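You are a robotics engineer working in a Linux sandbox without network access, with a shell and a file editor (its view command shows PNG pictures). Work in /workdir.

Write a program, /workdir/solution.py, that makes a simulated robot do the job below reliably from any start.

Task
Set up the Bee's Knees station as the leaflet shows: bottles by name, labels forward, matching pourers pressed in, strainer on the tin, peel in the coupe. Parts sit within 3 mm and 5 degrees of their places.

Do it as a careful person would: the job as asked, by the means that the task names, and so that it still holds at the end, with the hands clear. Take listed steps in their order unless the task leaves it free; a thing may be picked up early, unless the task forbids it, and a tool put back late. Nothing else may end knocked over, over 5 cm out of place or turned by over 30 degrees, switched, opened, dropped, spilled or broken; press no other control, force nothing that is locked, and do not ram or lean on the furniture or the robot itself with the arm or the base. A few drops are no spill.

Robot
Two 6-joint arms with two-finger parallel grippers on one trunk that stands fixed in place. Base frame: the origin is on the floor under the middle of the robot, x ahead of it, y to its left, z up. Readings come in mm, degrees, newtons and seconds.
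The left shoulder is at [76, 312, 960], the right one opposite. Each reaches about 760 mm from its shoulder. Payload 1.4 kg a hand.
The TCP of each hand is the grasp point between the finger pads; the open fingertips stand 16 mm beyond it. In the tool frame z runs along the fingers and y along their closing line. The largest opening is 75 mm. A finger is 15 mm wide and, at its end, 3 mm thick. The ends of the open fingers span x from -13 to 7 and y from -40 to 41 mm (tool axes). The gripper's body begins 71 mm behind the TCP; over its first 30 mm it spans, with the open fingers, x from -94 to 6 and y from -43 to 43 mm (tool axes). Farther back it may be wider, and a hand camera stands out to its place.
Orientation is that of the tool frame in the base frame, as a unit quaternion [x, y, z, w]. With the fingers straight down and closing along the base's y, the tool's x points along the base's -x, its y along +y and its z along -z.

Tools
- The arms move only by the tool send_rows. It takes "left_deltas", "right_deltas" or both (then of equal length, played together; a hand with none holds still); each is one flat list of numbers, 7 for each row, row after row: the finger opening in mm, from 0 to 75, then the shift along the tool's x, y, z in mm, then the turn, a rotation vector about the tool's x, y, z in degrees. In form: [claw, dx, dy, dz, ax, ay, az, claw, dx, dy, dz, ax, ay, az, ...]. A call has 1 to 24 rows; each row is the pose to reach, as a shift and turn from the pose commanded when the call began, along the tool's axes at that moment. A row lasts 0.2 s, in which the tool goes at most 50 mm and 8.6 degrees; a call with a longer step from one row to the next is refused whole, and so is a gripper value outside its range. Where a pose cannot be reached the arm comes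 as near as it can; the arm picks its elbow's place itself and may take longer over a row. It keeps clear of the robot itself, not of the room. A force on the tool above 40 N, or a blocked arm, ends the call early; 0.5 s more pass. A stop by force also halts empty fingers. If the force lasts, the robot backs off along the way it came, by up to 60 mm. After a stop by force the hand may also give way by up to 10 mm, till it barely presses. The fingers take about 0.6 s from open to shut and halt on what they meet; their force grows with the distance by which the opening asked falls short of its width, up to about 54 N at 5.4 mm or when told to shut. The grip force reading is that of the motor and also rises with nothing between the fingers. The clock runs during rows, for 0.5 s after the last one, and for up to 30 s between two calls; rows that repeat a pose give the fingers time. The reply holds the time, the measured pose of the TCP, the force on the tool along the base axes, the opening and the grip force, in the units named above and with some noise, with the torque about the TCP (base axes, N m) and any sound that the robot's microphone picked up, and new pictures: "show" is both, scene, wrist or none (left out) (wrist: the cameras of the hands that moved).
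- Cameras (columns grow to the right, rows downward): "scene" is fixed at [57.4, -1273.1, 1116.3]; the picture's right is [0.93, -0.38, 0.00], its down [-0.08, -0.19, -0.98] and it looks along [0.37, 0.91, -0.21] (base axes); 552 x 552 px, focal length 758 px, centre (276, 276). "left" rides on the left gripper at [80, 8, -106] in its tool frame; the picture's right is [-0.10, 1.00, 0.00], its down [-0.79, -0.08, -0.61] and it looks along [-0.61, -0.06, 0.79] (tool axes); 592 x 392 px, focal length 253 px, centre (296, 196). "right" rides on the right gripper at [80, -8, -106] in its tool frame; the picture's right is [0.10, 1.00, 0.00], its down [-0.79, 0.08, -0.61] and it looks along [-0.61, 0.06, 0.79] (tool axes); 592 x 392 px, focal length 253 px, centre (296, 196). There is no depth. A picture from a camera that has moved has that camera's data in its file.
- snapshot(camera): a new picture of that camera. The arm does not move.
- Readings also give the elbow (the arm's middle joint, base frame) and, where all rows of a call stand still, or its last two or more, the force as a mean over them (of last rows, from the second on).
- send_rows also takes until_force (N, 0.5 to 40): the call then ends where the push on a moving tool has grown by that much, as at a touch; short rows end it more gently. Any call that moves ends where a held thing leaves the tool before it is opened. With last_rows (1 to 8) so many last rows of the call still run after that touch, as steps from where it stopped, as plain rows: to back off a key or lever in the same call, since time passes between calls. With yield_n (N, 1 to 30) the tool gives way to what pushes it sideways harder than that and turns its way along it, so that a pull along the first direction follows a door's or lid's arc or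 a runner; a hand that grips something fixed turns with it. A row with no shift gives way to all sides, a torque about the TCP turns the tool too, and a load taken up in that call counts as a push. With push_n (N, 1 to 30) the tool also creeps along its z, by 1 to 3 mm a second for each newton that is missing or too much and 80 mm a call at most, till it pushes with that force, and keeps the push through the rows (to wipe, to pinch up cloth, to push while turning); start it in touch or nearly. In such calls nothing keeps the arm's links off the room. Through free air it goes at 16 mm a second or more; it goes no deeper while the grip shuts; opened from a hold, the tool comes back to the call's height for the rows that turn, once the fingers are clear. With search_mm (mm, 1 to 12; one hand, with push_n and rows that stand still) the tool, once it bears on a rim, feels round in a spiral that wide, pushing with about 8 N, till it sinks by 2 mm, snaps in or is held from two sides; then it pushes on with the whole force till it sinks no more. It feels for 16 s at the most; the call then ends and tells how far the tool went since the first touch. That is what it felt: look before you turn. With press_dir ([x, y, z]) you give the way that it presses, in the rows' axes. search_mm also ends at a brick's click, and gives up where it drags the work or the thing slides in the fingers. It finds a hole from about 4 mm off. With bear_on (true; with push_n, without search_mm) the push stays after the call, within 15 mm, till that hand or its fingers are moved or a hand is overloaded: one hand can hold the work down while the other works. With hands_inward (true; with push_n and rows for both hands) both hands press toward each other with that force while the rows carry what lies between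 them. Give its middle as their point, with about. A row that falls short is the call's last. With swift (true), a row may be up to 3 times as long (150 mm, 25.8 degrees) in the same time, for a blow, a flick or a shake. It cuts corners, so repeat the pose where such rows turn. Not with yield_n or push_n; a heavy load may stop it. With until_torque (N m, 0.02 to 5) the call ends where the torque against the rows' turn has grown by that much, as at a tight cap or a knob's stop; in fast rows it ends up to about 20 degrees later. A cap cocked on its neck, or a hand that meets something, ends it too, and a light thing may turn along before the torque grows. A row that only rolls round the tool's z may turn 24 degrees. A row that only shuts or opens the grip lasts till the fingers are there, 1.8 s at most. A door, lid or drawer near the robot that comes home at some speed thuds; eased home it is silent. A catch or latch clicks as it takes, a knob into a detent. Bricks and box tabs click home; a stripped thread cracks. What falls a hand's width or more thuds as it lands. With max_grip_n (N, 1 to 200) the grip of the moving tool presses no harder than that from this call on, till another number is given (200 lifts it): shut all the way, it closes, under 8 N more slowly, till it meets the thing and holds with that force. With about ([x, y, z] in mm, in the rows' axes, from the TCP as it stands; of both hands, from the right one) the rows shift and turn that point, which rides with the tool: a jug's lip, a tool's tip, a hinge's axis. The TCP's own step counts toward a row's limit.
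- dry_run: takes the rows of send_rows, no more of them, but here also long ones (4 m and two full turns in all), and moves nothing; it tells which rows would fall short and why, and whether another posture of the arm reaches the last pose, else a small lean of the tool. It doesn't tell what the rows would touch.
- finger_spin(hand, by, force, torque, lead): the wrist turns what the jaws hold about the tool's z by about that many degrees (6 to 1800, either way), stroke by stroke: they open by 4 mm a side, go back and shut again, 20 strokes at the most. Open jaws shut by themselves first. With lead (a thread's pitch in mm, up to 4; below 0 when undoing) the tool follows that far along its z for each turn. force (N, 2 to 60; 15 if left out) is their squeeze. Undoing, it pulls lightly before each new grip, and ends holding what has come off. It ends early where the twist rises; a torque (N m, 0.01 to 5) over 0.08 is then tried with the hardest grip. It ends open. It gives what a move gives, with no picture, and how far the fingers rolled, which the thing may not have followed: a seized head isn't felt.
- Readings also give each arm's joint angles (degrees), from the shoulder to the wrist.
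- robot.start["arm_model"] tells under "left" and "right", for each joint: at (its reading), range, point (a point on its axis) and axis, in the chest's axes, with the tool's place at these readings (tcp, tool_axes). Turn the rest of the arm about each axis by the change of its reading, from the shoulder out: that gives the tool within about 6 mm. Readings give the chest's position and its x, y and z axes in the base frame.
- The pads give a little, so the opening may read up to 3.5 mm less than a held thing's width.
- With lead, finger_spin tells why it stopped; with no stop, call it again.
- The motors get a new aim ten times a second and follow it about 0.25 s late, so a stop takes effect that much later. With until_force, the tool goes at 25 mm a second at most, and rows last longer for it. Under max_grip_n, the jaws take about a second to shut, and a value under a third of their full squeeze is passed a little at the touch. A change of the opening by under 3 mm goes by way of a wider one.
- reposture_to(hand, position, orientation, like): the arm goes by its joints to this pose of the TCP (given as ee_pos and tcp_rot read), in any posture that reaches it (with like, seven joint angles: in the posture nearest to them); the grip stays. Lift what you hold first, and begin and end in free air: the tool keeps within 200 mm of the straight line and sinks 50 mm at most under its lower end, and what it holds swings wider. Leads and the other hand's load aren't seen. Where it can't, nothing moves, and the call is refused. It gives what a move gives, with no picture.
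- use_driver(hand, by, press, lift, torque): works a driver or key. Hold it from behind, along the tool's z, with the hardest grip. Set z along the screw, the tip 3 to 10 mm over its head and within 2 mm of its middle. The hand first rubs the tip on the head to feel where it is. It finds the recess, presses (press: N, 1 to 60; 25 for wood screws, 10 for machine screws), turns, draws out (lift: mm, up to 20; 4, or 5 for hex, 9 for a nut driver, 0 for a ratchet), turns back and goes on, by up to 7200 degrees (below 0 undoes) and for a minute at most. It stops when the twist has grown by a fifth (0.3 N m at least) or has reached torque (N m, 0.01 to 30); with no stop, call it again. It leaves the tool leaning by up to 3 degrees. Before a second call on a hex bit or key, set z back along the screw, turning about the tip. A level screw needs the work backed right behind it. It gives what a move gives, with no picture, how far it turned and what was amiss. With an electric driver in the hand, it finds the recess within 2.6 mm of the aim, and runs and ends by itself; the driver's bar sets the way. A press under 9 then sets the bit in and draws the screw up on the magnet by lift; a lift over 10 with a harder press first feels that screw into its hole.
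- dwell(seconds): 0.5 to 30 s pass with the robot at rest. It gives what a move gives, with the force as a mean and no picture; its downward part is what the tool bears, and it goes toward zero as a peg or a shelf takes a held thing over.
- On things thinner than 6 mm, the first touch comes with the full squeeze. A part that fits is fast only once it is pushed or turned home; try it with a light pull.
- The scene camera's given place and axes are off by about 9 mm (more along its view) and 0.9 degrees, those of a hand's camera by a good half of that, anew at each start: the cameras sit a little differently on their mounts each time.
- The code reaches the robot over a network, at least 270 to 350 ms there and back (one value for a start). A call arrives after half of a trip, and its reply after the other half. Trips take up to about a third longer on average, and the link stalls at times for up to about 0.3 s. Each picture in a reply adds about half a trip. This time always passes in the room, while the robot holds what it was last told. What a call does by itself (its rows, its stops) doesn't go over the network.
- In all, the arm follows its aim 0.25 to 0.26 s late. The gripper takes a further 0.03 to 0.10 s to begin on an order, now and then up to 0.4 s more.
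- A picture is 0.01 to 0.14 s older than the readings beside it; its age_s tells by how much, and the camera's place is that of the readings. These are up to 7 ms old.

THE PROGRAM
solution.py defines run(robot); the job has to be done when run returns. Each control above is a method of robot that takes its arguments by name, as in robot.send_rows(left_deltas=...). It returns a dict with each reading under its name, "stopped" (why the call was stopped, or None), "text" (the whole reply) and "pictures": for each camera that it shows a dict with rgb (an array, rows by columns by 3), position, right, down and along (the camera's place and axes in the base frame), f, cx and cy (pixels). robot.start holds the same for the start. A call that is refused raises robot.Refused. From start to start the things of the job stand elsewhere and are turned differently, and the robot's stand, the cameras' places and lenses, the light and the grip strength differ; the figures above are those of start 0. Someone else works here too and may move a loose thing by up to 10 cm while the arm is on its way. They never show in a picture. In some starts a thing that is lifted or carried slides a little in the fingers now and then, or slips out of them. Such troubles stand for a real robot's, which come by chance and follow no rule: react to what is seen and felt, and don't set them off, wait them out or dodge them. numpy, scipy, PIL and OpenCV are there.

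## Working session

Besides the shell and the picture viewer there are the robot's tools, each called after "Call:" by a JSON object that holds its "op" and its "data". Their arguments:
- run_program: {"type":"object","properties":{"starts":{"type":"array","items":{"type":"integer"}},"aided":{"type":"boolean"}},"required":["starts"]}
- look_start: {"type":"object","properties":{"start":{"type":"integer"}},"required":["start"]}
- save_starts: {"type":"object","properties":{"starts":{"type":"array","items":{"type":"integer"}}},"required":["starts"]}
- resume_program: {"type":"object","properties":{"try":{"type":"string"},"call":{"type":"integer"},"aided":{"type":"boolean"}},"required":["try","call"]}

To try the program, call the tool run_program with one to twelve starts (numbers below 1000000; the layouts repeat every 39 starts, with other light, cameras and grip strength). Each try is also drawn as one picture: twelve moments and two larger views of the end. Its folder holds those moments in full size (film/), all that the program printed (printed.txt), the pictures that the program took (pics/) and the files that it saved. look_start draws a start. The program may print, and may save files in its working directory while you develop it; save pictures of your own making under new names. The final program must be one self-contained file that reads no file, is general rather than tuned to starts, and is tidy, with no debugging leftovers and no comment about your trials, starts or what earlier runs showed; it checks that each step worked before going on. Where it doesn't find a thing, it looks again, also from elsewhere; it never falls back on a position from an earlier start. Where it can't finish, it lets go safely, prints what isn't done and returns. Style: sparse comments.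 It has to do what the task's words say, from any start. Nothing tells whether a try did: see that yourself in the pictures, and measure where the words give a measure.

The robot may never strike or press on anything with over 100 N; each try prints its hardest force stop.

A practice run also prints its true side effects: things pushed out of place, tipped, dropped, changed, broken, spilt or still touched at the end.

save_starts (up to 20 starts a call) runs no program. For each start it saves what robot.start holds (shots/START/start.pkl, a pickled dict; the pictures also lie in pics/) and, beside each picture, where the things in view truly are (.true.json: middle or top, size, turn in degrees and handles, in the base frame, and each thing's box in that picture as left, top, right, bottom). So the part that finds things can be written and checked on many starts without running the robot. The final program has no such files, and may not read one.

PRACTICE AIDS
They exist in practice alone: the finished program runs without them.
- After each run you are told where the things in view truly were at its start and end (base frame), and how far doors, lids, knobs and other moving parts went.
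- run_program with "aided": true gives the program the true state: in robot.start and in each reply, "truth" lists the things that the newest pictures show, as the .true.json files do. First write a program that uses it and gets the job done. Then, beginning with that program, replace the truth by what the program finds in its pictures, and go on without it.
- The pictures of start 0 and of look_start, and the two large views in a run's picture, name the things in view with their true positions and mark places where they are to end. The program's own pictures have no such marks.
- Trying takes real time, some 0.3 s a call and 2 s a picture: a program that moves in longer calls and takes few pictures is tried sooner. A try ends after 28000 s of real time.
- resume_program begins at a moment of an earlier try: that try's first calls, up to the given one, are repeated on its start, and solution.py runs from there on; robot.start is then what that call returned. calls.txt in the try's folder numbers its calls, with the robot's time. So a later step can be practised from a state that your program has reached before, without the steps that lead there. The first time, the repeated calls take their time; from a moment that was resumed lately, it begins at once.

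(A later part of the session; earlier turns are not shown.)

```bash
cd /workdir; mkdir -p tools v; cat > tools/survey.py <<'E'
import json,pickle,glob,numpy as np
names={}
for s in range(40):
    th={}
    for c in ['scene','left','right']:
        for t in json.load(open(f'shots/{s}/pics/000_{c}.true.json'))['things']:
            th[t['name']]=t
    d=pickle.load(open(f'shots/{s}/start.pkl','rb'))
    print(s,'scene',d['pictures']['scene']['position'],d['pictures']['scene']['f'],d['pictures']['scene']['rgb'].shape,d['pictures']['left']['f'],d['pictures']['left']['rgb'].shape,d['left_ee_pos'],d['right_ee_pos'],d['chest position'])
    for n,t in th.items(): names.setdefault(n,[]).append((s,t))
for n,l in names.items():
    print(n,len(l))
    if len(l)>0:
        print('  ',' | '.join(f"{s}:{int(t['centre'][0])},{int(t['centre'][1])},{int(t['centre'][2])} y{int(t['yaw'])}" for s,t in l))
        print('   sizes',set(tuple(t['size']) for s,t in l), 'tilts',set(t['tilt'] for s,t in l))
E
python3 tools/survey.py
```

```text
0 scene [   57.4 -1273.1  1116.3] 758.3 (552, 552, 3) 252.7 (392, 592, 3) [248.3, 476.0, 1020.1] [314.4, -112.8, 960.1] [-0.1, 0.0, 959.9]
1 scene [-745.  1633.8 1694.6] 758.3 (552, 552, 3) 252.7 (392, 592, 3) [279.6, 437.9, 990.5] [241.3, -488.7, 959.9] [0.1, 0.0, 960.0]
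2 scene [ -640.4 -1141.8  1565.7] 758.3 (552, 552, 3) 252.7 (392, 592, 3) [246.4, 485.1, 959.4] [278.7, -445.4, 958.1] [0.2, 0.2, 960.1]
3 scene [  22.1    4.1 1474.2] 218.4 (552, 552, 3) 252.7 (392, 592, 3) [300.4, 147.1, 962.1] [307.2, -298.7, 961.2] [0.1, -0.0, 960.0]
4 scene [-333.  1467.2 1497.9] 758.3 (552, 552, 3) 252.7 (392, 592, 3) [337.8, 209.1, 984.3] [282.6, -436.0, 959.4] [-0.2, 0.0, 960.1]
5 scene [ -36.9 -852.2 1059.1] 532.8 (552, 552, 3) 252.7 (392, 592, 3) [310.6, 125.7, 980.6] [301.7, -143.7, 960.2] [-0.0, 0.1, 959.9]
6 scene [ 119.9  830.7 1144.5] 548.0 (552, 552, 3) 252.7 (392, 592, 3) [283.5, 177.1, 1021.7] [322.0, -88.2, 959.7] [0.0, -0.1, 959.9]
7 scene [ -435.6 -1359.   1417. ] 758.3 (552, 552, 3) 252.7 (392, 592, 3) [241.2, 487.9, 959.6] [278.1, -437.5, 957.8] [0.1, 0.2, 960.1]
8 scene [ -21.9 -881.4 1085.1] 601.0 (552, 552, 3) 252.7 (392, 592, 3) [304.0, 135.8, 993.4] [277.9, -444.6, 987.1] [-0.1, -0.2, 960.0]
9 scene [  74.8 -914.6 1125.5] 584.7 (552, 552, 3) 252.7 (392, 592, 3) [318.1, 104.1, 960.6] [311.6, -113.7, 982.3] [-0.0, 0.0, 960.1]
10 scene [  65.7 -143.5 1784.9] 549.6 (552, 552, 3) 252.7 (392, 592, 3) [339.0, 201.7, 959.8] [275.8, -450.0, 981.7] [-0.1, 0.1, 959.9]
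11 scene [-368.5 -939.1 1350.3] 668.2 (552, 552, 3) 252.7 (392, 592, 3) [252.2, 474.6, 994.3] [272.7, -453.5, 959.6] [0.0, -0.0, 960.0]
12 scene [-1.0000e-01 -1.1883e+03  1.1205e+03] 751.8 (552, 552, 3) 252.7 (392, 592, 3) [312.5, 117.9, 960.7] [314.9, -108.0, 960.0] [0.0, -0.1, 959.8]
13 scene [ -200.6 -1531.7  1488.4] 758.3 (552, 552, 3) 252.7 (392, 592, 3) [260.0, 463.1, 995.5] [300.4, -145.4, 989.8] [-0.0, -0.1, 960.1]
14 scene [-114.6 -755.2 1278.2] 496.2 (552, 552, 3) 252.7 (392, 592, 3) [302.9, 140.6, 991.9] [259.2, -468.3, 959.6] [-0.1, -0.1, 959.9]
15 scene [-1488.9  1826.6  1600.6] 758.3 (552, 552, 3) 252.7 (392, 592, 3) [371.9, 198.2, 960.9] [281.3, -440.1, 959.9] [0.0, -0.2, 960.0]
16 scene [ 178.2  854.2 1189.8] 475.5 (552, 552, 3) 252.7 (392, 592, 3) [351.0, 181.4, 960.1] [266.3, -458.8, 957.6] [0.1, -0.0, 959.9]
17 scene [ -175.1 -1512.8  1251.1] 758.3 (552, 552, 3) 252.7 (392, 592, 3) [245.3, 482.6, 985.9] [319.9, -93.8, 960.2] [0.1, -0.0, 960.1]
18 scene [-432.7  916.2 1325.8] 644.4 (552, 552, 3) 252.7 (392, 592, 3) [201.4, 521.1, 990.5] [302.5, -393.2, 956.8] [0.1, -0.2, 960.0]
19 scene [ 123.4  844.8 1091.7] 550.8 (552, 552, 3) 252.7 (392, 592, 3) [347.4, 187.1, 960.2] [318.5, -88.9, 959.6] [-0.0, -0.1, 959.8]
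20 scene [ -49.2 -828.3 1055.9] 561.7 (552, 552, 3) 252.7 (392, 592, 3) [269.0, 55.3, 961.4] [303.1, -141.4, 981.1] [-0.0, 0.0, 960.1]
21 scene [ 169.7 -964.4 1173.4] 658.9 (552, 552, 3) 252.7 (392, 592, 3) [265.0, 454.9, 958.7] [300.5, -145.6, 996.5] [-0.1, 0.1, 960.0]
22 scene [-492.3 1351.2 1510.8] 758.3 (552, 552, 3) 252.7 (392, 592, 3) [260.1, 464.6, 1022.7] [314.0, -113.8, 960.4] [-0.0, -0.0, 959.8]
23 scene [-291.3 1063.5 1211.9] 727.3 (552, 552, 3) 252.7 (392, 592, 3) [375.2, 206.3, 959.0] [395.6, -300.5, 957.6] [0.1, -0.2, 959.9]
24 scene [   -7.2 -1225.8  1407.4] 758.3 (552, 552, 3) 252.7 (392, 592, 3) [263.0, 459.7, 984.7] [261.4, -467.3, 981.8] [0.1, 0.3, 960.1]
25 scene [ 128.8  768.5 1210.7] 583.8 (552, 552, 3) 252.7 (392, 592, 3) [303.9, 136.7, 1019.3] [278.7, -439.9, 1015.2] [0.1, 0.0, 960.0]
26 scene [  70.9  823.9 1197.3] 758.3 (552, 552, 3) 252.7 (392, 592, 3) [300.1, 146.1, 1004.4] [313.0, -114.3, 960.3] [0.0, -0.1, 959.9]
27 scene [ -71.6 1047.2 1272.6] 758.3 (552, 552, 3) 252.7 (392, 592, 3) [350.2, 182.9, 961.1] [302.9, -140.6, 960.5] [0.1, 0.1, 960.0]
28 scene [-161.4 1148.  1143.3] 758.3 (552, 552, 3) 252.7 (392, 592, 3) [294.3, 156.6, 1008.3] [279.4, -440.9, 958.3] [0.1, -0.1, 959.8]
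29 scene [ -46.7 -833.8 1185. ] 566.0 (552, 552, 3) 252.7 (392, 592, 3) [322.9, 227.8, 960.3] [260.9, -78.1, 996.6] [0.1, -0.0, 960.1]
30 scene [  -4.5  792.  1110.4] 536.3 (552, 552, 3) 252.7 (392, 592, 3) [310.2, 120.7, 960.6] [261.7, -468.0, 958.9] [0.1, -0.0, 960.0]
31 scene [ 134.8 -861.5 1115.4] 659.0 (552, 552, 3) 252.7 (392, 592, 3) [243.2, 485.2, 988.4] [262.8, -74.2, 1016.9] [-0.1, -0.1, 960.0]
32 scene [ -255.9 -1578.3  1246.5] 758.3 (552, 552, 3) 252.7 (392, 592, 3) [258.8, 469.9, 1001.2] [267.3, -460.0, 959.4] [-0.1, 0.1, 960.1]
33 scene [ -584.8 -1255.9  1563.9] 758.3 (552, 552, 3) 252.7 (392, 592, 3) [303.6, 140.7, 1005.4] [306.5, -298.5, 1004.9] [0.0, 0.1, 960.1]
34 scene [-107.7 -679.1 1247.6] 613.9 (552, 552, 3) 252.7 (392, 592, 3) [241.1, 490.4, 960.5] [279.8, -437.4, 957.2] [0.2, -0.1, 960.1]
35 scene [-276.7  957.1 1198.6] 758.3 (552, 552, 3) 252.7 (392, 592, 3) [322.0, 94.4, 960.0] [252.1, -477.1, 959.7] [0.0, -0.2, 960.0]
36 scene [ -56.6  781.5 1183.4] 609.2 (552, 552, 3) 252.7 (392, 592, 3) [286.4, 170.1, 993.2] [284.7, -422.5, 958.5] [-0.1, 0.1, 959.9]
37 scene [-140.6 -739.6 1232.1] 548.5 (552, 552, 3) 252.7 (392, 592, 3) [349.7, 185.9, 960.5] [308.8, -128.1, 1002.5] [0.0, -0.0, 959.9]
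38 scene [ 180.7 -900.3 1118.6] 650.8 (552, 552, 3) 252.7 (392, 592, 3) [264.5, 463.0, 959.6] [310.4, -121.1, 960.2] [0.1, 0.1, 960.0]
39 scene [ -105.3 -1157.4  1282.8] 758.3 (552, 552, 3) 252.7 (392, 592, 3) [248.6, 477.3, 959.8] [315.6, -109.8, 986.4] [-0.1, 0.0, 960.1]
station board 40
   0:480,-45,752 y-90 | 1:478,-113,752 y-89 | 2:505,0,752 y-90 | 3:327,2,752 y-89 | 4:412,-6,752 y-91 | 5:497,-100,752 y-95 | 6:439,-5,752 y-93 | 7:501,7,752 y-84 | 8:364,-14,752 y-91 | 9:360,-59,752 y-92 | 10:385,-43,752 y-92 | 11:484,-48,752 y-90 | 12:498,-26,752 y-90 | 13:443,-111,752 y-88 | 14:384,-70,752 y-90 | 15:490,2,752 y-102 | 16:514,-53,752 y-93 | 17:468,-1,752 y-89 | 18:494,110,752 y-88 | 19:458,17,752 y-91 | 20:484,-105,752 y-90 | 21:447,-49,752 y-88 | 22:402,-52,752 y-95 | 23:355,0,752 y-90 | 24:455,-100,752 y-90 | 25:458,-3,752 y-91 | 26:380,-47,752 y-86 | 27:453,-83,752 y-88 | 28:422,6,752 y-92 | 29:351,-13,752 y-90 | 30:420,-54,752 y-90 | 31:457,-8,752 y-91 | 32:386,-56,752 y-86 | 33:363,-50,752 y-93 | 34:445,0,752 y-89 | 35:458,-71,752 y-86 | 36:438,-2,752 y-92 | 37:407,-43,752 y-84 | 38:480,-62,752 y-88 | 39:480,-45,752 y-90
   sizes {(300.0, 200.0, 24.0)} tilts {0}
gin service bottle 39
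   0:663,230,825 y-99 | 1:694,190,825 y-139 | 3:403,311,825 y-59 | 4:520,302,825 y13 | 5:678,170,825 y-97 | 6:593,284,825 y28 | 7:620,259,825 y-94 | 8:483,209,825 y-89 | 9:531,286,825 y66 | 10:519,215,825 y-83 | 11:718,232,825 y-33 | 12:767,213,825 y71 | 13:640,173,825 y-9 | 14:516,215,825 y81 | 15:627,290,825 y-108 | 16:608,249,825 y-62 | 17:613,277,825 y171 | 18:703,352,825 y-180 | 19:591,279,825 y-9 | 20:746,162,825 y-73 | 21:670,179,825 y42 | 22:531,271,825 y117 | 23:453,297,825 y-152 | 24:530,127,825 y8 | 25:607,283,825 y-81 | 26:545,206,825 y-97 | 27:499,200,825 y-67 | 28:655,309,825 y-76 | 29:528,327,825 y-148 | 30:626,221,825 y120 | 31:583,282,825 y-102 | 32:535,257,825 y92 | 33:535,215,825 y-69 | 34:572,277,825 y-70 | 35:549,212,825 y-67 | 36:651,257,825 y-87 | 37:597,222,825 y34 | 38:686,221,825 y-103 | 39:663,230,825 y-99
   sizes {(53.0, 53.0, 170.0)} tilts {0}
lemon service bottle 40
   0:571,263,825 y102 | 1:554,326,825 y-109 | 2:514,387,825 y-91 | 3:432,454,825 y-62 | 4:601,407,825 y120 | 5:654,285,825 y99 | 6:577,386,825 y23 | 7:587,426,825 y52 | 8:461,312,825 y121 | 9:284,258,825 y1 | 10:500,383,825 y98 | 11:549,345,825 y88 | 12:548,323,825 y-147 | 13:521,284,825 y-97 | 14:661,268,825 y56 | 15:519,390,825 y178 | 16:707,367,825 y-35 | 17:535,406,825 y-105 | 18:586,481,825 y128 | 19:582,377,825 y-44 | 20:637,246,825 y-177 | 21:565,304,825 y70 | 22:540,361,825 y74 | 23:492,402,825 y163 | 24:549,319,825 y-8 | 25:513,367,825 y-84 | 26:453,325,825 y2 | 27:610,201,825 y76 | 28:507,459,825 y-174 | 29:487,445,825 y-87 | 30:512,278,825 y178 | 31:590,398,825 y-41 | 32:469,386,825 y35 | 33:430,266,825 y-24 | 34:477,367,825 y130 | 35:537,292,825 y83 | 36:540,424,825 y17 | 37:476,349,825 y52 | 38:658,316,825 y-155 | 39:571,263,825 y102
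   sizes {(53.0, 53.0, 170.0)} tilts {0}
honey service bottle 40
   0:546,166,825 y88 | 1:435,147,825 y-89 | 2:482,208,825 y7 | 3:399,209,825 y131 | 4:419,264,825 y134 | 5:530,129,825 y78 | 6:465,199,825 y-120 | 7:547,253,825 y3 | 8:309,236,825 y-6 | 9:394,197,825 y-66 | 10:431,195,825 y-67 | 11:493,206,825 y52 | 12:570,180,825 y-163 | 13:467,182,825 y59 | 14:429,203,825 y-61 | 15:545,266,825 y73 | 16:453,150,825 y-1 | 17:489,243,825 y148 | 18:511,338,825 y-97 | 19:466,267,825 y-90 | 20:511,108,825 y24 | 21:483,155,825 y169 | 22:444,182,825 y18 | 23:419,194,825 y179 | 24:448,116,825 y-122 | 25:529,275,825 y-16 | 26:388,176,825 y-96 | 27:416,123,825 y-84 | 28:466,228,825 y4 | 29:356,205,825 y65 | 30:413,196,825 y-73 | 31:487,240,825 y-61 | 32:444,268,825 y-166 | 33:409,178,825 y176 | 34:479,211,825 y-107 | 35:440,147,825 y-4 | 36:444,222,825 y-106 | 37:465,252,825 y-30 | 38:510,142,825 y65 | 39:546,166,825 y88
   sizes {(53.0, 53.0, 170.0)} tilts {0}
gold shaking tin 40
   0:691,-406,800 y-167 | 1:642,-465,800 y-66 | 2:619,-361,800 y-93 | 3:486,-386,800 y167 | 4:518,-332,800 y-76 | 5:674,-475,800 y-54 | 6:664,-305,800 y-105 | 7:717,-357,800 y95 | 8:439,-429,800 y54 | 9:517,-418,800 y-89 | 10:514,-346,800 y11 | 11:634,-399,800 y-59 | 12:666,-437,800 y153 | 13:557,-461,800 y179 | 14:634,-379,800 y-75 | 15:704,-324,800 y175 | 16:682,-373,800 y17 | 17:722,-362,800 y92 | 18:762,-226,800 y-162 | 19:646,-331,800 y131 | 20:616,-408,800 y-114 | 21:586,-403,800 y-112 | 22:581,-361,800 y-53 | 23:539,-352,800 y169 | 24:562,-438,800 y-178 | 25:644,-293,800 y34 | 26:637,-445,800 y-13 | 27:610,-503,800 y-175 | 28:593,-321,800 y95 | 29:586,-309,800 y87 | 30:576,-437,800 y-63 | 31:661,-289,800 y7 | 32:609,-342,800 y-18 | 33:607,-375,800 y-172 | 34:608,-283,800 y176 | 35:639,-467,800 y104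 | 36:662,-290,800 y-33 | 37:513,-390,800 y99 | 38:668,-340,800 y109 | 39:691,-406,800 y-167
   sizes {(76.0, 74.0, 120.0)} tilts {0}
gold strainer 40
   0:477,-365,746 y-180 | 1:475,-403,746 y-178 | 2:477,-315,746 y-180 | 3:302,-307,746 y178 | 4:370,-310,746 y179 | 5:459,-409,746 y180 | 6:438,-311,746 y-177 | 7:474,-308,746 y177 | 8:297,-352,746 y-179 | 9:368,-354,746 y178 | 10:362,-361,746 y-177 | 11:491,-358,746 y-178 | 12:474,-357,746 y180 | 13:417,-408,746 y-178 | 14:382,-354,746 y177 | 15:477,-315,746 y-180 | 16:542,-384,746 y93 | 17:572,-360,746 y-155 | 18:494,-211,746 y177 | 19:395,-311,746 y0 | 20:466,-404,746 y-177 | 21:411,-412,746 y179 | 22:434,-356,746 y-173 | 23:376,-289,746 y176 | 24:411,-397,746 y174 | 25:416,-303,746 y-178 | 26:377,-365,746 y-180 | 27:443,-411,746 y-177 | 28:427,-315,746 y-180 | 29:448,-407,746 y-60 | 30:392,-355,746 y-175 | 31:443,-306,746 y178 | 32:377,-365,746 y-180 | 33:335,-359,746 y180 | 34:427,-315,746 y-180 | 35:427,-415,746 y-180 | 36:445,-307,746 y-176 | 37:377,-365,746 y-180 | 38:477,-365,746 y-180 | 39:477,-365,746 y-180
   sizes {(145.0, 93.0, 12.0)} tilts {0}
gold jigger 40
   0:565,383,786 y145 | 1:554,90,786 y-82 | 2:409,237,786 y82 | 3:254,237,786 y-77 | 4:294,229,786 y52 | 5:419,188,786 y102 | 6:357,258,786 y120 | 7:423,230,786 y-14 | 8:560,222,786 y137 | 9:305,155,786 y60 | 10:469,304,786 y167 | 11:635,299,786 y107 | 12:454,215,786 y161 | 13:583,362,786 y-21 | 14:331,150,786 y162 | 15:430,242,786 y55 | 16:404,271,786 y92 | 17:407,202,786 y158 | 18:710,443,786 y156 | 19:368,223,786 y35 | 20:417,127,786 y104 | 21:408,180,786 y-82 | 22:289,199,786 y164 | 23:326,213,786 y-40 | 24:380,352,786 y14 | 25:366,194,786 y108 | 26:372,252,786 y-82 | 27:484,342,786 y-133 | 28:385,213,786 y-118 | 29:321,289,786 y99 | 30:301,157,786 y-12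 | 31:357,231,786 y-111 | 32:367,164,786 y71 | 33:431,411,786 y119 | 34:668,310,786 y156 | 35:345,186,786 y53 | 36:330,378,786 y-72 | 37:374,201,786 y39 | 38:485,233,786 y125 | 39:565,383,786 y145
   sizes {(47.0, 47.0, 93.0)} tilts {0}
service coupe 40
   0:449,294,799 y175 | 1:422,330,799 y89 | 2:422,327,799 y88 | 3:277,357,799 y32 | 4:393,423,799 y0 | 5:468,311,799 y49 | 6:382,379,799 y32 | 7:437,341,799 y-36 | 8:308,377,799 y28 | 9:305,384,799 y9 | 10:334,338,799 y-106 | 11:437,325,799 y42 | 12:418,321,799 y-61 | 13:399,318,799 y-29 | 14:373,341,799 y173 | 15:392,372,799 y-67 | 16:533,383,799 y-100 | 17:414,425,799 y-177 | 18:457,441,799 y77 | 19:391,384,799 y-107 | 20:458,286,799 y-65 | 21:456,288,799 y-13 | 22:386,335,799 y-73 | 23:297,362,799 y150 | 24:427,236,799 y102 | 25:412,308,799 y-101 | 26:335,392,799 y110 | 27:378,227,799 y-20 | 28:489,340,799 y151 | 29:335,430,799 y73 | 30:364,359,799 y-61 | 31:465,396,799 y-46 | 32:337,269,799 y14 | 33:298,365,799 y107 | 34:364,303,799 y19 | 35:418,304,799 y-135 | 36:432,359,799 y16 | 37:336,386,799 y-55 | 38:484,376,799 y154 | 39:449,294,799 y175
   sizes {(89.0, 87.0, 118.0)} tilts {0}
lemon peel curl 37
   0:420,-489,752 y-67 | 1:535,-548,752 y-84 | 2:493,-437,752 y-89 | 3:325,-447,752 y-63 | 4:431,-433,752 y-76 | 5:403,-511,752 y-71 | 6:436,-430,752 y-75 | 7:447,-446,752 y-73 | 8:304,-481,752 y-75 | 9:384,-482,752 y-79 | 10:323,-465,752 y-54 | 11:429,-484,752 y-93 | 12:481,-475,752 y-76 | 13:458,-518,752 y-69 | 14:391,-509,752 y-81 | 15:449,-423,752 y-41 | 16:402,-467,752 y-71 | 17:428,-330,752 y-48 | 18:501,-336,752 y-77 | 20:540,-518,752 y-101 | 21:472,-554,752 y-41 | 22:297,-375,752 y-73 | 24:471,-537,752 y-81 | 25:417,-420,752 y-87 | 26:391,-464,752 y-62 | 28:404,-452,752 y-69 | 29:259,-413,752 y-58 | 30:405,-510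,752 y-68 | 31:499,-433,752 y-57 | 32:379,-505,752 y-58 | 33:281,-466,752 y-44 | 34:371,-429,752 y-64 | 35:393,-517,752 y-105 | 36:427,-429,752 y-58 | 37:407,-477,752 y-93 | 38:514,-469,752 y-44 | 39:420,-489,752 y-67
   sizes {(31.0, 16.0, 16.0)} tilts {176}
green pourer 39
   0:502,-263,788 y-85 | 2:505,-213,788 y-96 | 3:350,-209,788 y-90 | 4:421,-213,788 y-89 | 5:500,-309,788 y-90 | 6:450,-209,788 y-90 | 7:469,-211,788 y-88 | 8:353,-240,788 y-97 | 9:350,-259,788 y-90 | 10:400,-259,788 y-90 | 11:500,-259,788 y-90 | 12:489,-251,788 y-100 | 13:450,-309,788 y-90 | 14:400,-259,788 y-90 | 15:519,-223,788 y-89 | 16:472,-262,788 y-87 | 17:466,-214,788 y-94 | 18:500,-109,788 y-90 | 19:450,-209,788 y-90 | 20:504,-301,788 y-93 | 21:450,-309,788 y-90 | 22:400,-259,788 y-90 | 23:353,-193,788 y-92 | 24:423,-302,788 y-91 | 25:450,-209,788 y-90 | 26:400,-259,788 y-90 | 27:458,-307,788 y-84 | 28:450,-209,788 y-90 | 29:350,-209,788 y-90 | 30:398,-255,788 y-88 | 31:434,-211,788 y-89 | 32:395,-268,788 y-92 | 33:345,-269,788 y-90 | 34:427,-210,788 y-83 | 35:452,-314,788 y-84 | 36:460,-210,788 y-91 | 37:366,-258,788 y-96 | 38:478,-274,788 y-92 | 39:502,-263,788 y-85
   sizes {(32.0, 30.0, 83.0)} tilts {0}
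yellow pourer 39
   0:432,-269,788 y-85 | 1:383,-305,782 y92 | 2:370,-219,782 y26 | 3:229,-223,782 y-82 | 4:351,-213,788 y-89 | 5:387,-292,782 y-180 | 6:318,-238,782 y-106 | 7:399,-213,788 y-88 | 8:238,-256,782 y43 | 9:208,-210,782 y-134 | 10:288,-250,782 y153 | 11:356,-301,782 y-39 | 12:420,-239,788 y-100 | 13:336,-317,782 y-141 | 14:283,-272,782 y-178 | 15:449,-224,788 y-89 | 16:402,-266,788 y-87 | 17:396,-209,788 y-94 | 18:371,-208,782 y-48 | 19:334,-196,782 y13 | 20:376,-300,782 y-1 | 21:321,-305,782 y-48 | 22:271,-251,782 y-141 | 24:321,-235,782 y-173 | 25:334,-220,782 y1 | 26:283,-266,782 y23 | 27:329,-328,782 y45 | 28:338,-227,782 y-160 | 29:280,-209,788 y-90 | 30:259,-194,782 y-44 | 31:364,-212,788 y-89 | 32:325,-266,788 y-92 | 33:217,-265,782 y80 | 34:357,-219,788 y-83 | 35:319,-338,782 y176 | 36:337,-214,782 y-112 | 37:296,-250,788 y-96 | 38:408,-271,788 y-92 | 39:432,-269,788 y-85
   sizes {(32.0, 30.0, 83.0)} tilts {0}
orange pourer 40
   0:572,-257,788 y-85 | 1:570,-309,788 y-90 | 2:575,-220,788 y-96 | 3:420,-209,788 y-90 | 4:491,-212,788 y-89 | 5:706,-363,782 y70 | 6:520,-209,788 y-90 | 7:539,-208,788 y-88 | 8:423,-249,788 y-97 | 9:420,-259,788 y-90 | 10:539,-246,770 y-49 | 11:570,-259,788 y-90 | 12:558,-263,788 y-100 | 13:520,-309,788 y-90 | 14:543,-297,782 y36 | 15:645,-324,756 y20 | 16:542,-257,788 y-87 | 17:535,-219,788 y-94 | 18:570,-109,788 y-90 | 19:583,-232,754 y54 | 20:574,-304,788 y-93 | 21:520,-309,788 y-90 | 22:544,-268,755 y89 | 23:423,-195,788 y-92 | 24:493,-303,788 y-91 | 25:538,-301,782 y87 | 26:481,-373,754 y2 | 27:527,-301,788 y-84 | 28:520,-209,788 y-90 | 29:324,-266,782 y-173 | 30:526,-252,755 y169 | 31:572,-191,772 y163 | 32:465,-271,788 y-92 | 33:415,-268,788 y-90 | 34:496,-202,788 y-83 | 35:522,-307,788 y-84 | 36:530,-211,788 y-91 | 37:436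,-266,788 y-96 | 38:548,-276,788 y-92 | 39:572,-257,788 y-85
   sizes {(32.0, 30.0, 83.0)} tilts {0, 49, 90, 55}
pourer holder 34
   0:502,-264,752 y-85 | 1:500,-310,752 y-90 | 3:350,-210,752 y-90 | 4:421,-213,752 y-89 | 5:500,-310,752 y-90 | 6:450,-210,752 y-90 | 8:353,-241,752 y-97 | 9:350,-260,752 y-90 | 10:400,-260,752 y-90 | 12:489,-252,752 y-100 | 13:450,-310,752 y-90 | 14:400,-260,752 y-90 | 15:519,-224,752 y-89 | 16:472,-262,752 y-87 | 17:465,-215,752 y-94 | 19:450,-210,752 y-90 | 20:504,-302,752 y-93 | 21:450,-310,752 y-90 | 22:400,-260,752 y-90 | 23:353,-194,752 y-92 | 24:422,-303,752 y-91 | 25:450,-210,752 y-90 | 26:400,-260,752 y-90 | 27:458,-308,752 y-84 | 28:450,-210,752 y-90 | 29:350,-210,752 y-90 | 30:398,-256,752 y-88 | 31:434,-212,752 y-89 | 33:345,-270,752 y-90 | 35:453,-315,752 y-84 | 36:460,-210,752 y-91 | 37:366,-259,752 y-96 | 38:478,-275,752 y-92 | 39:502,-264,752 y-85
   sizes {(50.0, 190.0, 24.0)} tilts {0}
sugar lump 16
   0:430,627,752 y-105 | 1:430,577,752 y-105 | 2:430,677,752 y-105 | 7:430,677,752 y-105 | 11:430,627,752 y-105 | 13:380,577,752 y-105 | 17:430,643,752 y-75 | 18:430,743,752 y-75 | 21:380,577,752 y-105 | 22:330,627,752 y-105 | 24:380,577,752 y-105 | 31:380,677,752 y-105 | 32:330,627,752 y-105 | 34:380,677,752 y-105 | 38:430,627,752 y-105 | 39:430,627,752 y-105
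   sizes {(16.0, 16.0, 16.0)} tilts {0}
sugar dish 16
   0:430,610,744 y-90 | 1:430,560,744 y-90 | 2:430,660,744 y-90 | 7:430,660,744 y-90 | 11:430,610,744 y-90 | 13:380,560,744 y-90 | 17:430,660,744 y-90 | 21:380,560,744 y-90 | 22:330,610,744 y-90 | 24:380,560,744 y-90 | 27:380,560,744 y-90 | 31:380,660,744 y-90 | 32:330,610,744 y-90 | 34:380,660,744 y-90 | 38:430,610,744 y-90 | 39:430,610,744 y-90
   sizes {(76.0, 74.0, 8.0)} tilts {0}
peel dish 29
   1:537,-548,744 y-104 | 2:495,-437,744 y-109 | 3:327,-446,744 y-83 | 4:433,-432,744 y-96 | 5:405,-510,744 y-91 | 6:438,-430,744 y-95 | 7:449,-445,744 y-93 | 8:305,-480,744 y-95 | 10:324,-464,744 y-74 | 11:431,-484,744 y-113 | 14:392,-508,744 y-101 | 15:450,-421,744 y-61 | 16:404,-467,744 y-91 | 17:430,-328,744 y-68 | 18:503,-336,744 y-98 | 19:382,-449,744 y-107 | 23:301,-426,744 y-118 | 25:419,-420,744 y-107 | 26:393,-463,744 y-82 | 27:375,-514,744 y-110 | 28:405,-451,744 y-89 | 29:261,-412,744 y-78 | 30:407,-509,744 y-88 | 32:381,-504,744 y-78 | 33:282,-464,744 y-64 | 34:373,-428,744 y-85 | 35:395,-517,744 y-125 | 36:428,-428,744 y-78 | 37:409,-476,744 y-113
   sizes {(64.0, 62.0, 8.0)} tilts {0}
cobbler cap 13
   2:430,-730,752 y-90 | 4:330,-730,752 y-90 | 8:280,-780,752 y-90 | 10:330,-780,752 y-90 | 14:330,-780,752 y-90 | 15:430,-730,752 y-90 | 16:430,-780,752 y-90 | 18:430,-630,752 y-90 | 25:380,-730,752 y-90 | 28:380,-730,752 y-90 | 30:330,-780,752 y-90 | 35:380,-830,752 y-90 | 36:380,-730,752 y-90
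   sizes {(43.0, 43.0, 24.0)} tilts {0}
station leaflet 21
   3:558,11,873 y-90 | 4:630,-17,873 y-90 | 5:734,-100,873 y-90 | 6:657,-1,873 y-90 | 8:584,-50,873 y-90 | 9:584,-50,873 y-90 | 10:634,-50,873 y-90 | 12:720,-122,873 y-88 | 14:617,-49,873 y-91 | 15:734,0,873 y-90 | 19:684,0,873 y-90 | 20:714,-108,873 y-90 | 23:568,-68,873 y-90 | 25:684,0,873 y-90 | 26:614,-49,873 y-90 | 27:679,-167,873 y-90 | 29:578,-42,873 y-89 | 30:634,-50,873 y-90 | 33:584,-50,873 y-90 | 35:684,-100,873 y-90 | 37:634,-50,873 y-90
   sizes {(420.0, 193.0, 265.0)} tilts {0}
cobbler tin 3
   18:520,-680,795 y-90 | 28:470,-780,795 y-90 | 36:470,-780,795 y-90
   sizes {(70.0, 68.0, 110.0)} tilts {0}
```

```bash
cd /workdir; cat > tools/mont.py <<'E'
import pickle,sys,numpy as np,cv2
def mont(ims,n):
    while len(ims)%n: ims.append(np.zeros_like(ims[0]))
    return np.vstack([np.hstack(ims[i:i+n]) for i in range(0,len(ims),n)])
if __name__=='__main__':
    cam=sys.argv[1]; ims=[]
    for s in sys.argv[3:]:
        d=pickle.load(open(f'shots/{s}/start.pkl','rb'))
        im=d['pictures'][cam]['rgb'][:,:,::-1].copy()
        cv2.putText(im,s,(5,20),0,0.7,(0,255,0),2)
        ims.append(im)
    cv2.imwrite(sys.argv[2],mont(ims,3))
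E
python3 tools/mont.py scene v/a.png 3 5 6 10 26 15; python3 tools/mont.py right v/b.png 3 9 10 26 31 23 22 19 29
```

```text
(no output)
```

View /workdir/v/a.png

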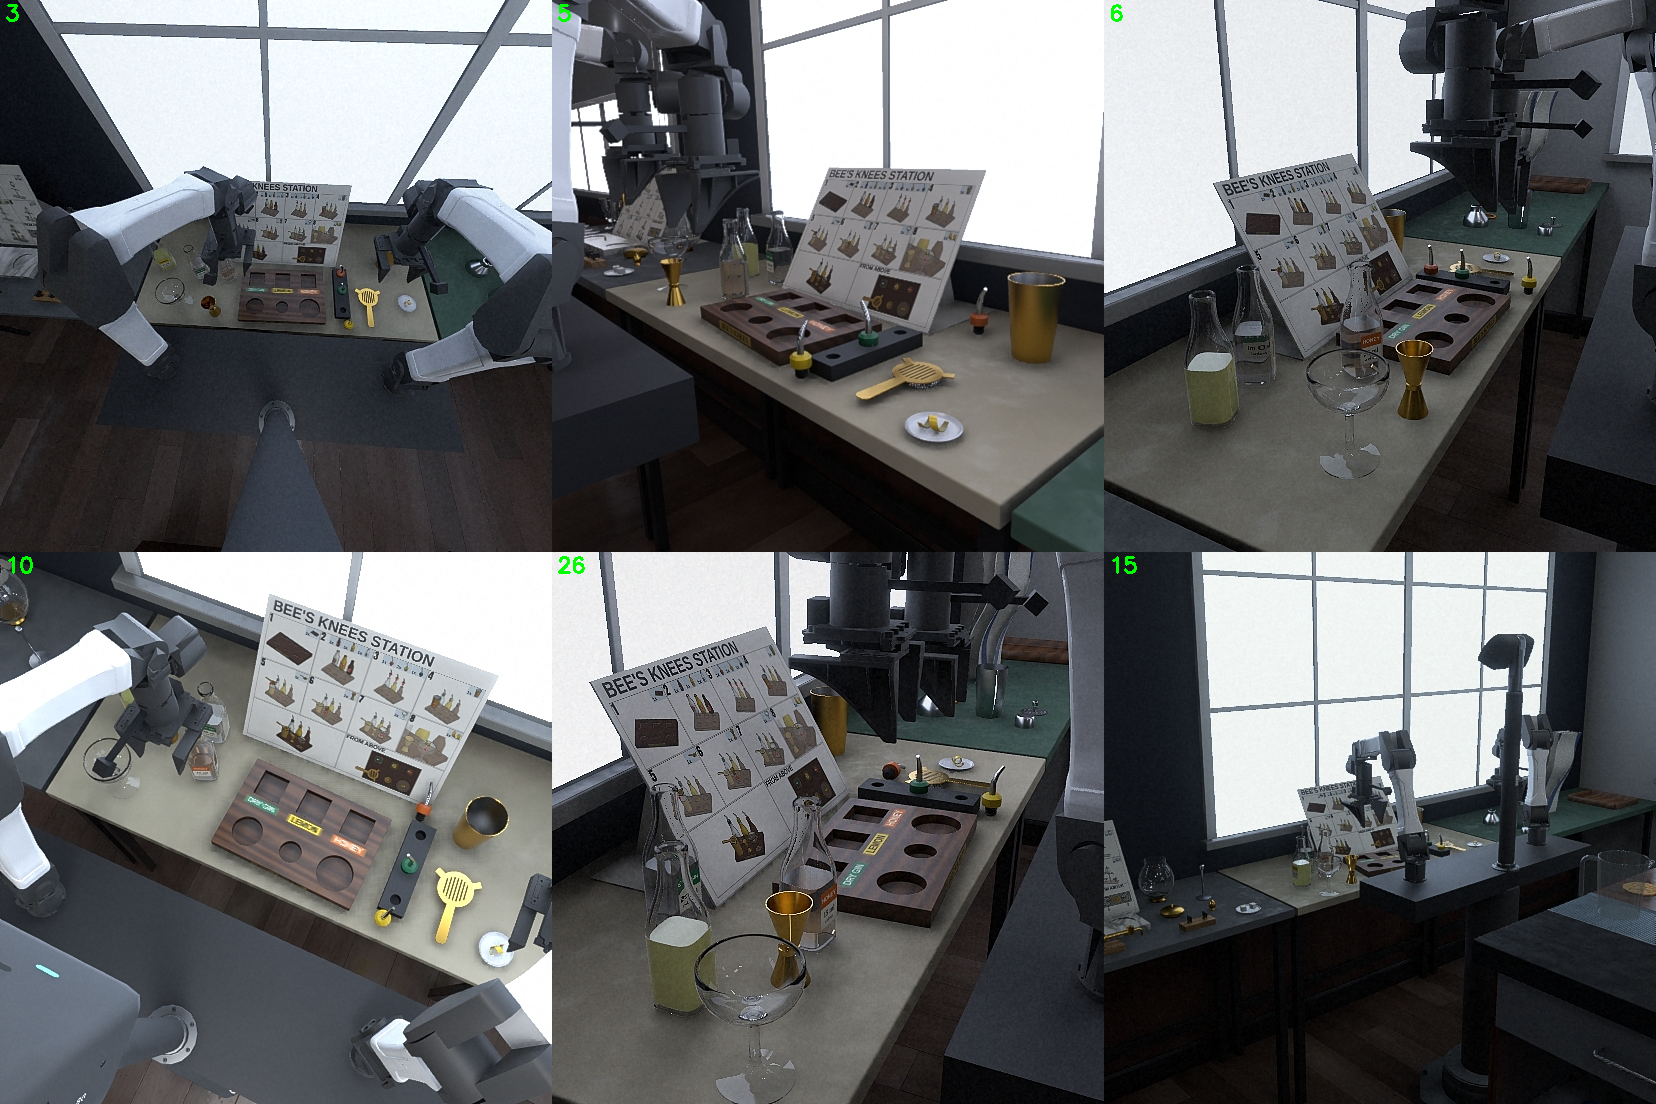

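View /workdir/v/b.png

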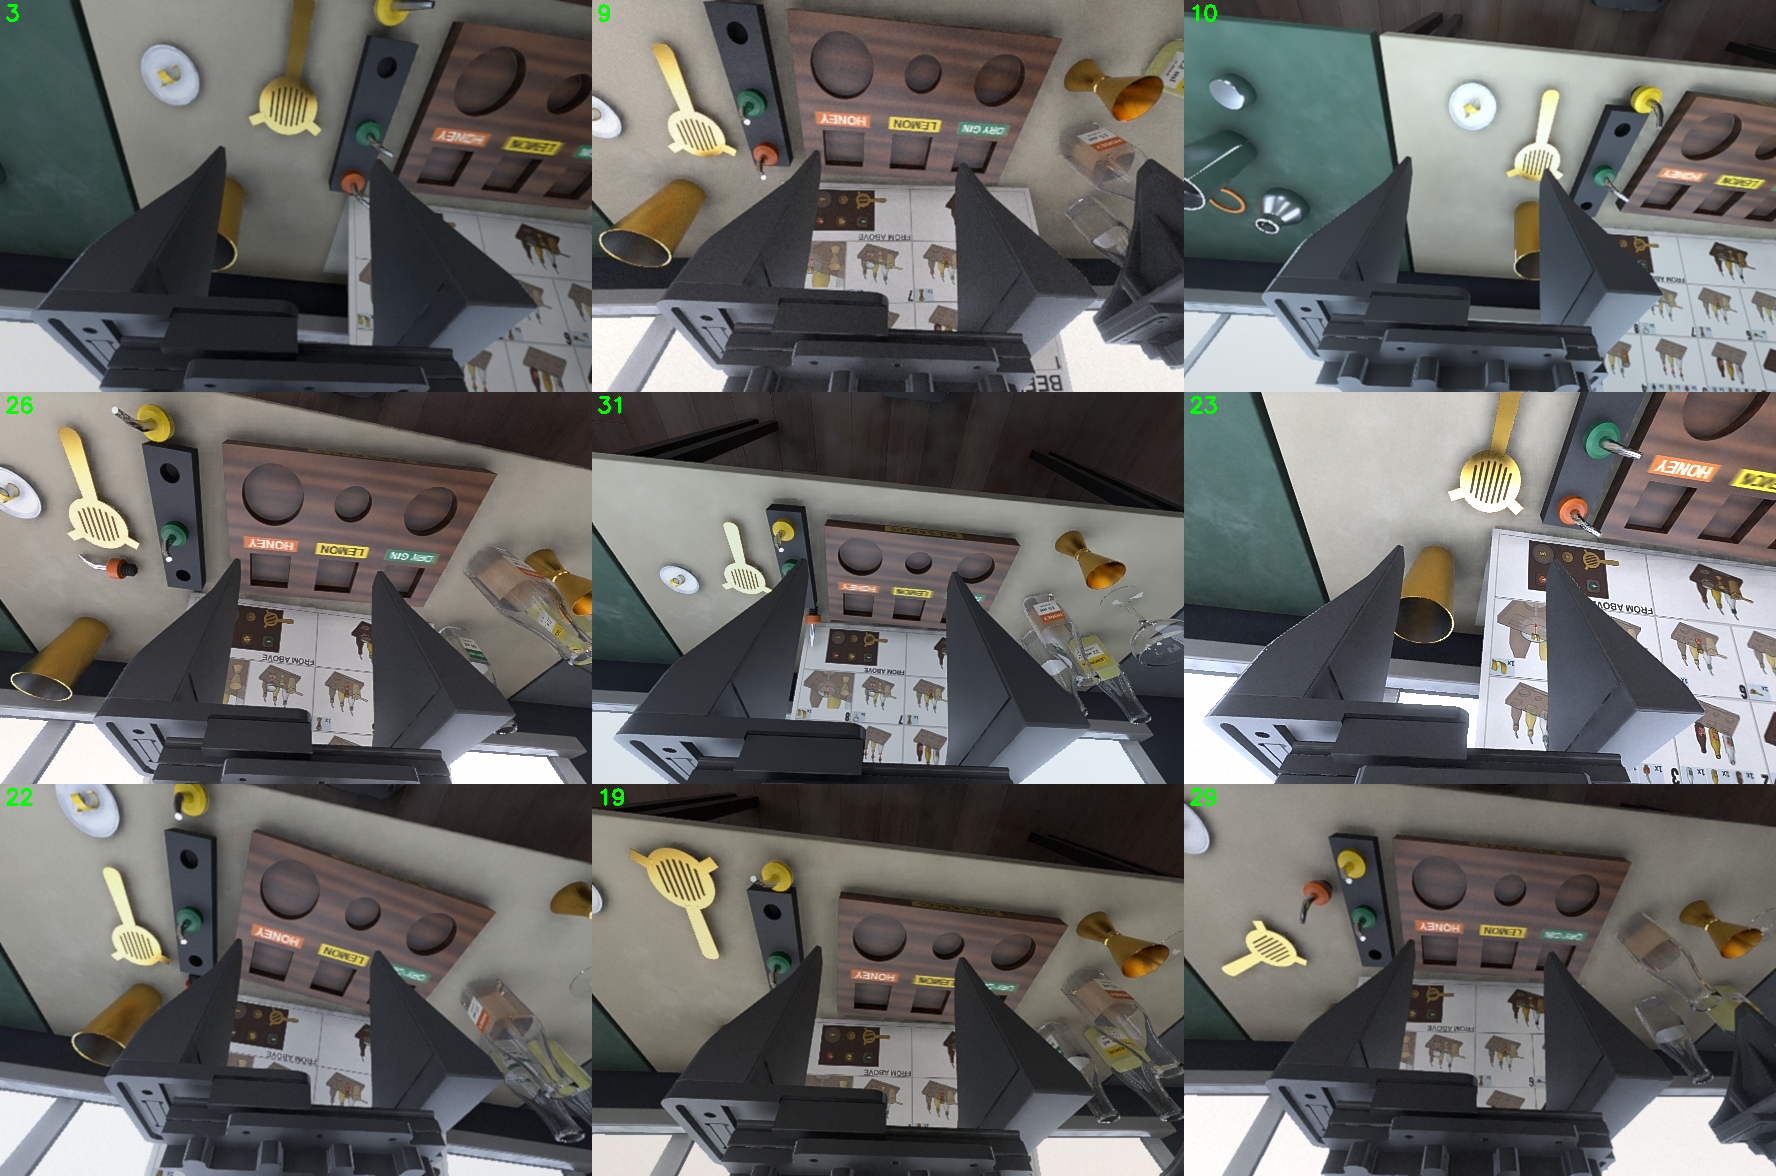

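```bash
cd /workdir; mkdir -p src; cat > tools/fkcheck.py <<'E'
import pickle,numpy as np
from scipy.spatial.transform import Rotation as Rot
for s in [0,1,5,23]:
  d=pickle.load(open(f'shots/{s}/start.pkl','rb'))
  for h in ['left','right']:
    m=d['arm_model'][h]
    q=np.array([0,0,0,90,90,90,0.])
    R=np.eye(3);t=np.zeros(3);out=[]
    for i in range(7):
        a=np.array(m['axis'][i]);p=np.array(m['point'][i])
        if i==2: continue
        out.append(np.round(R@p+t,1).tolist())
        r=Rot.from_rotvec(a/np.linalg.norm(a)*np.radians(q[i]-m['at'][i])).as_matrix()
        t=R@(p-r@p)+t;R=R@r
    print(s,h,out,np.round(R@m['tcp']+t,1),np.round(Rot.from_matrix(R@np.array(m['tool_axes']).T@np.diag([-1,1,-1])).as_rotvec(degrees=True),2))
E
python3 tools/fkcheck.py
```

```text
0 left [[60.0, 300.0, -40.9], [80.0, 300.0, 0.0], [80.0, 300.0, 264.0], [325.0, 299.9, 324.0], [364.5, 300.0, 250.0], [325.0, 300.0, 214.6]] [281.  300.   83.7] [ 0.    0.01 -0.  ]
0 right [[60.0, -300.0, -40.9], [80.0, -300.0, 0.0], [80.0, -300.0, 264.0], [325.0, -300.0, 324.0], [364.6, -300.0, 250.0], [325.0, -300.1, 214.7]] [ 281.  -300.    83.7] [ 0. -0. -0.]
1 left [[60.0, 300.0, -40.9], [80.0, 300.0, -0.0], [80.0, 300.0, 264.0], [325.0, 300.0, 324.0], [364.5, 300.0, 250.0], [325.0, 300.0, 214.7]] [281.  300.   83.7] [-0.  0.  0.]
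1 right [[60.0, -300.0, -40.9], [80.0, -300.0, 0.0], [80.0, -300.0, 264.0], [325.1, -300.0, 324.0], [364.5, -300.0, 250.1], [325.0, -300.0, 214.7]] [ 281.1 -300.    83.7] [ 0. -0. -0.]
5 left [[60.0, 300.0, -40.9], [80.0, 300.0, 0.0], [80.0, 300.0, 264.0], [325.0, 300.0, 324.0], [364.5, 300.0, 250.0], [325.0, 300.0, 214.7]] [281.  300.   83.7] [-0.  0. -0.]
5 right [[60.0, -300.0, -40.9], [80.0, -299.9, -0.0], [80.0, -300.0, 264.0], [325.0, -300.0, 324.0], [364.5, -300.0, 250.0], [325.0, -300.0, 214.7]] [ 281.  -300.    83.7] [ 0. -0. -0.]
23 left [[60.0, 300.0, -40.9], [80.0, 300.0, 0.0], [80.0, 299.9, 264.0], [325.0, 300.0, 324.0], [364.5, 300.0, 250.0], [325.0, 300.0, 214.7]] [281.1 300.   83.7] [ 0.   -0.01  0.  ]
23 right [[60.0, -300.0, -40.9], [80.0, -299.9, 0.0], [80.0, -300.0, 264.0], [324.9, -299.9, 324.0], [364.5, -300.0, 250.0], [325.0, -300.0, 214.7]] [ 281.  -300.    83.7] [-0.01 -0.    0.  ]
```

```bash
cd /workdir; cat > src/kin.py <<'E'
import numpy as np
import cv2
from scipy.spatial.transform import Rotation as Rot

DOWN = np.diag([-1.0, 1.0, -1.0])
SIDE = {"left": 1.0, "right": -1.0}
UPPER, FORE, FORE_BEND = 264.0, np.hypot(245.0, 60.0), np.arctan2(60.0, 245.0)
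LOW = np.array([-148.0, -88.0, 2.0, -88.0, -88.0, -118.0])
HIGH = np.array([148.0, 118.0, 175.0, 88.0, 88.0, 118.0])


def rot(axis, deg):
    return Rot.from_euler(axis, deg, degrees=True).as_matrix()


def rotvec(v):
    return Rot.from_rotvec(v, degrees=True).as_matrix()


def logrot(R):
    return Rot.from_matrix(R).as_rotvec(degrees=True)


def pose(p=(0, 0, 0), R=np.eye(3)):
    T = np.eye(4)
    T[:3, :3], T[:3, 3] = R, p
    return T


def inv(T):
    return pose(-T[:3, :3].T @ T[:3, 3], T[:3, :3].T)


def apply(T, pts):
    return np.asarray(pts, float) @ T[:3, :3].T + T[:3, 3]


def aim(yaw, tilt=0.0, roll=0.0):
    return rot("z", yaw) @ rot("y", -tilt) @ rot("z", roll) @ DOWN


def ik(hand, T):
    T = np.asarray(T)
    R, p = T[..., :3, :3], T[..., :3, 3]
    w = p - 166.3 * R[..., 2] - 44.0 * R[..., 0] - [60.0, 300.0 * SIDE[hand], 960.0]
    a = np.arctan2(w[..., 1], w[..., 0])
    c, s = np.cos(a)[..., None], np.sin(a)[..., None]
    M = R @ DOWN
    m0, m1, m2 = c * M[..., 0, :] + s * M[..., 1, :], c * M[..., 1, :] - s * M[..., 0, :], M[..., 2, :]
    pitch = np.arctan2(m0[..., 2], m2[..., 2])
    bend = -np.arcsin(np.clip(m1[..., 2], -1, 1))
    roll = np.arctan2(m1[..., 0], m1[..., 1])
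    r = np.hypot(w[..., 0], w[..., 1]) + 74.0 * np.sin(pitch) - 20.0
    z = w[..., 2] + 74.0 * np.cos(pitch)
    d = np.hypot(r, z)
    knee = np.arccos(np.clip((d * d - UPPER ** 2 - FORE ** 2) / (2 * UPPER * FORE), -1, 1))
    q2 = np.arctan2(r, z) - np.arctan2(FORE * np.sin(knee), UPPER + FORE * np.cos(knee))
    q3 = knee + FORE_BEND
    q = np.degrees(np.stack([a, q2, q3, pitch + np.pi - q2 - q3, bend, roll], -1))
    margin = np.minimum(np.minimum(q - LOW, HIGH - q).min(-1), (UPPER + FORE - d) / 2)
    return q, margin


def fk(hand, q):
    T = pose([60.0, 300.0 * SIDE[hand], 960.0], rot("z", q[0]))
    out = [T]
    for p, R in (([20, 0, 0], rot("y", q[1])), ([0, 0, 264], rot("y", q[2] - 90)), ([245, 0, 60], rot("y", q[3] - 90)),
                 ([0, 0, -74], rot("x", q[4])), ([0, 0, -35.3], rot("z", q[5])), ([-44, 0, -131], DOWN)):
        out.append(out[-1] @ pose(p, R))
    return out
E
cat > src/explore1.py <<'E'
import pickle, sys, os
def run(robot):
    print(os.getcwd(), sys.path, os.listdir('.'), os.path.exists('/workdir/src'))
    print([a for a in dir(robot) if not a.startswith('_')])
    log=[]
    st=robot.start
    print(st.keys()); 
    def rec(tag,r):
        log.append((tag,r)); return r
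    def meas(r,h): return pose(r[h+'_ee_pos'],Rot.from_quat(r[h+'_tcp_rot']).as_matrix())
    cmd={h:meas(st,h) for h in SIDE}
    def go(h,T,show='wrist',claw=75):
        q,m=ik(h,T)
        if m<0: print('unreachable',q,m); return
        D=inv(cmd[h])@T; rv=logrot(D[:3,:3]); n=int(max(np.linalg.norm(D[:3,3])/35,np.linalg.norm(rv)/8))+1
        rows=[]
        for i in list(range(1,n+1))+[n]:
            rows+= [claw]+list(D[:3,3]*i/n)+list(rv*i/n)
        kw={h+'_deltas':[float(x) for x in rows]}
        if show: kw['show']=show
        r=robot.send_rows(**kw); cmd[h]=T
        E=meas(r,h)
        print(h,'q',q.round(1),r[h+'_joint angles'],'err',(E[:3,3]-T[:3,3]).round(1),logrot(E[:3,:3]@T[:3,:3].T).round(1),r[h+'_wrist_force'],r['stopped'],r['clock'])
        return rec((h,T),r)
    rec('start',st)
    go('left',pose([300,330,1000],aim(0)),None)
    r=go('right',pose([400,-120,980],aim(0,30)))
    print(r['text'])
    for y in (-190,-110,-30,50):
        go('right',pose([570,y,1030],aim(10,45)))
    for y in (50,-30,-110,-190):
        go('right',pose([540,y,950],aim(10,45)))
    for y in (-170,-110,0):
        go('right',pose([510,y,860],aim(10,35)))
    go('right',pose([450,-60,920],aim(0,0)),'both')
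    go('right',pose([420,-60,850],aim(0,0)),'both')
    go('right',pose([420,-60,900],aim(0,0)),None)
    go('right',pose([450,-350,900],aim(0,0)),'both')
    go('right',pose([440,-365,820],aim(0,0)),'both')
    go('right',pose([430,-465,800],aim(0,0)),'both')
    go('right',pose([430,-465,900],aim(0,0)),'both',0)
    print(robot.dry_run(right_deltas=[75,-300,0,0,0,0,0]))
    pickle.dump(log,open('log.pkl','wb'))
E
cat src/kin.py src/explore1.py > solution.py; python3 -c "
from solution import *
import pickle
d=pickle.load(open('shots/0/start.pkl','rb'))
for h in SIDE:
    T=pose(d[h+'_ee_pos'],Rot.from_quat(d[h+'_tcp_rot']).as_matrix())
    q,m=ik(h,T);print(q,m,d[h+'_joint angles'],np.abs(fk(h,q)[-1]-T).max())
for T in [pose([570,50,1030],aim(10,45)),pose([540,50,950],aim(10,45)),pose([510,0,860],aim(10,35)),pose([450,-60,920],aim(0,0))]:
    q,m=ik('right',T);print(q,m,np.abs(fk('right',q)[-1]-T).max())
"
```

```text
[ 36.80852606   3.96893108  91.29746693  83.84106367   0.62060027
 -36.69876845] 4.158936333569386 [-36.8, 4.0, 0.0, 91.2, 83.9, 90.6, -36.7] 2.2737367544323206e-13
[ 32.24660314  17.74308851  88.50716238  73.77460623  -0.25502504
 -32.01747565] 14.225393770642924 [32.2, 17.7, 0.0, 88.5, 73.8, 90.3, 32.0] 2.2737367544323206e-13
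[ 38.25585634  59.84864755  13.76078511  65.01560166 -19.55740993
 -20.80855962] -14.866107522458492 20.188473517200123
[ 40.31172336  48.58921866  50.60209632  40.00489451 -20.90869793
 -22.45990526] 13.218463010101715 2.0605739337042905e-13
[ 36.49594789  44.20783638  74.50295377  29.21540588 -14.82646146
 -22.21224707] 35.40223567210822 3.108624468950438e-14
[ 28.94239159  67.17612059  13.76078511  99.0630943   -0.
 -28.94239159] -11.063094299932686 0.10530045122311549
```

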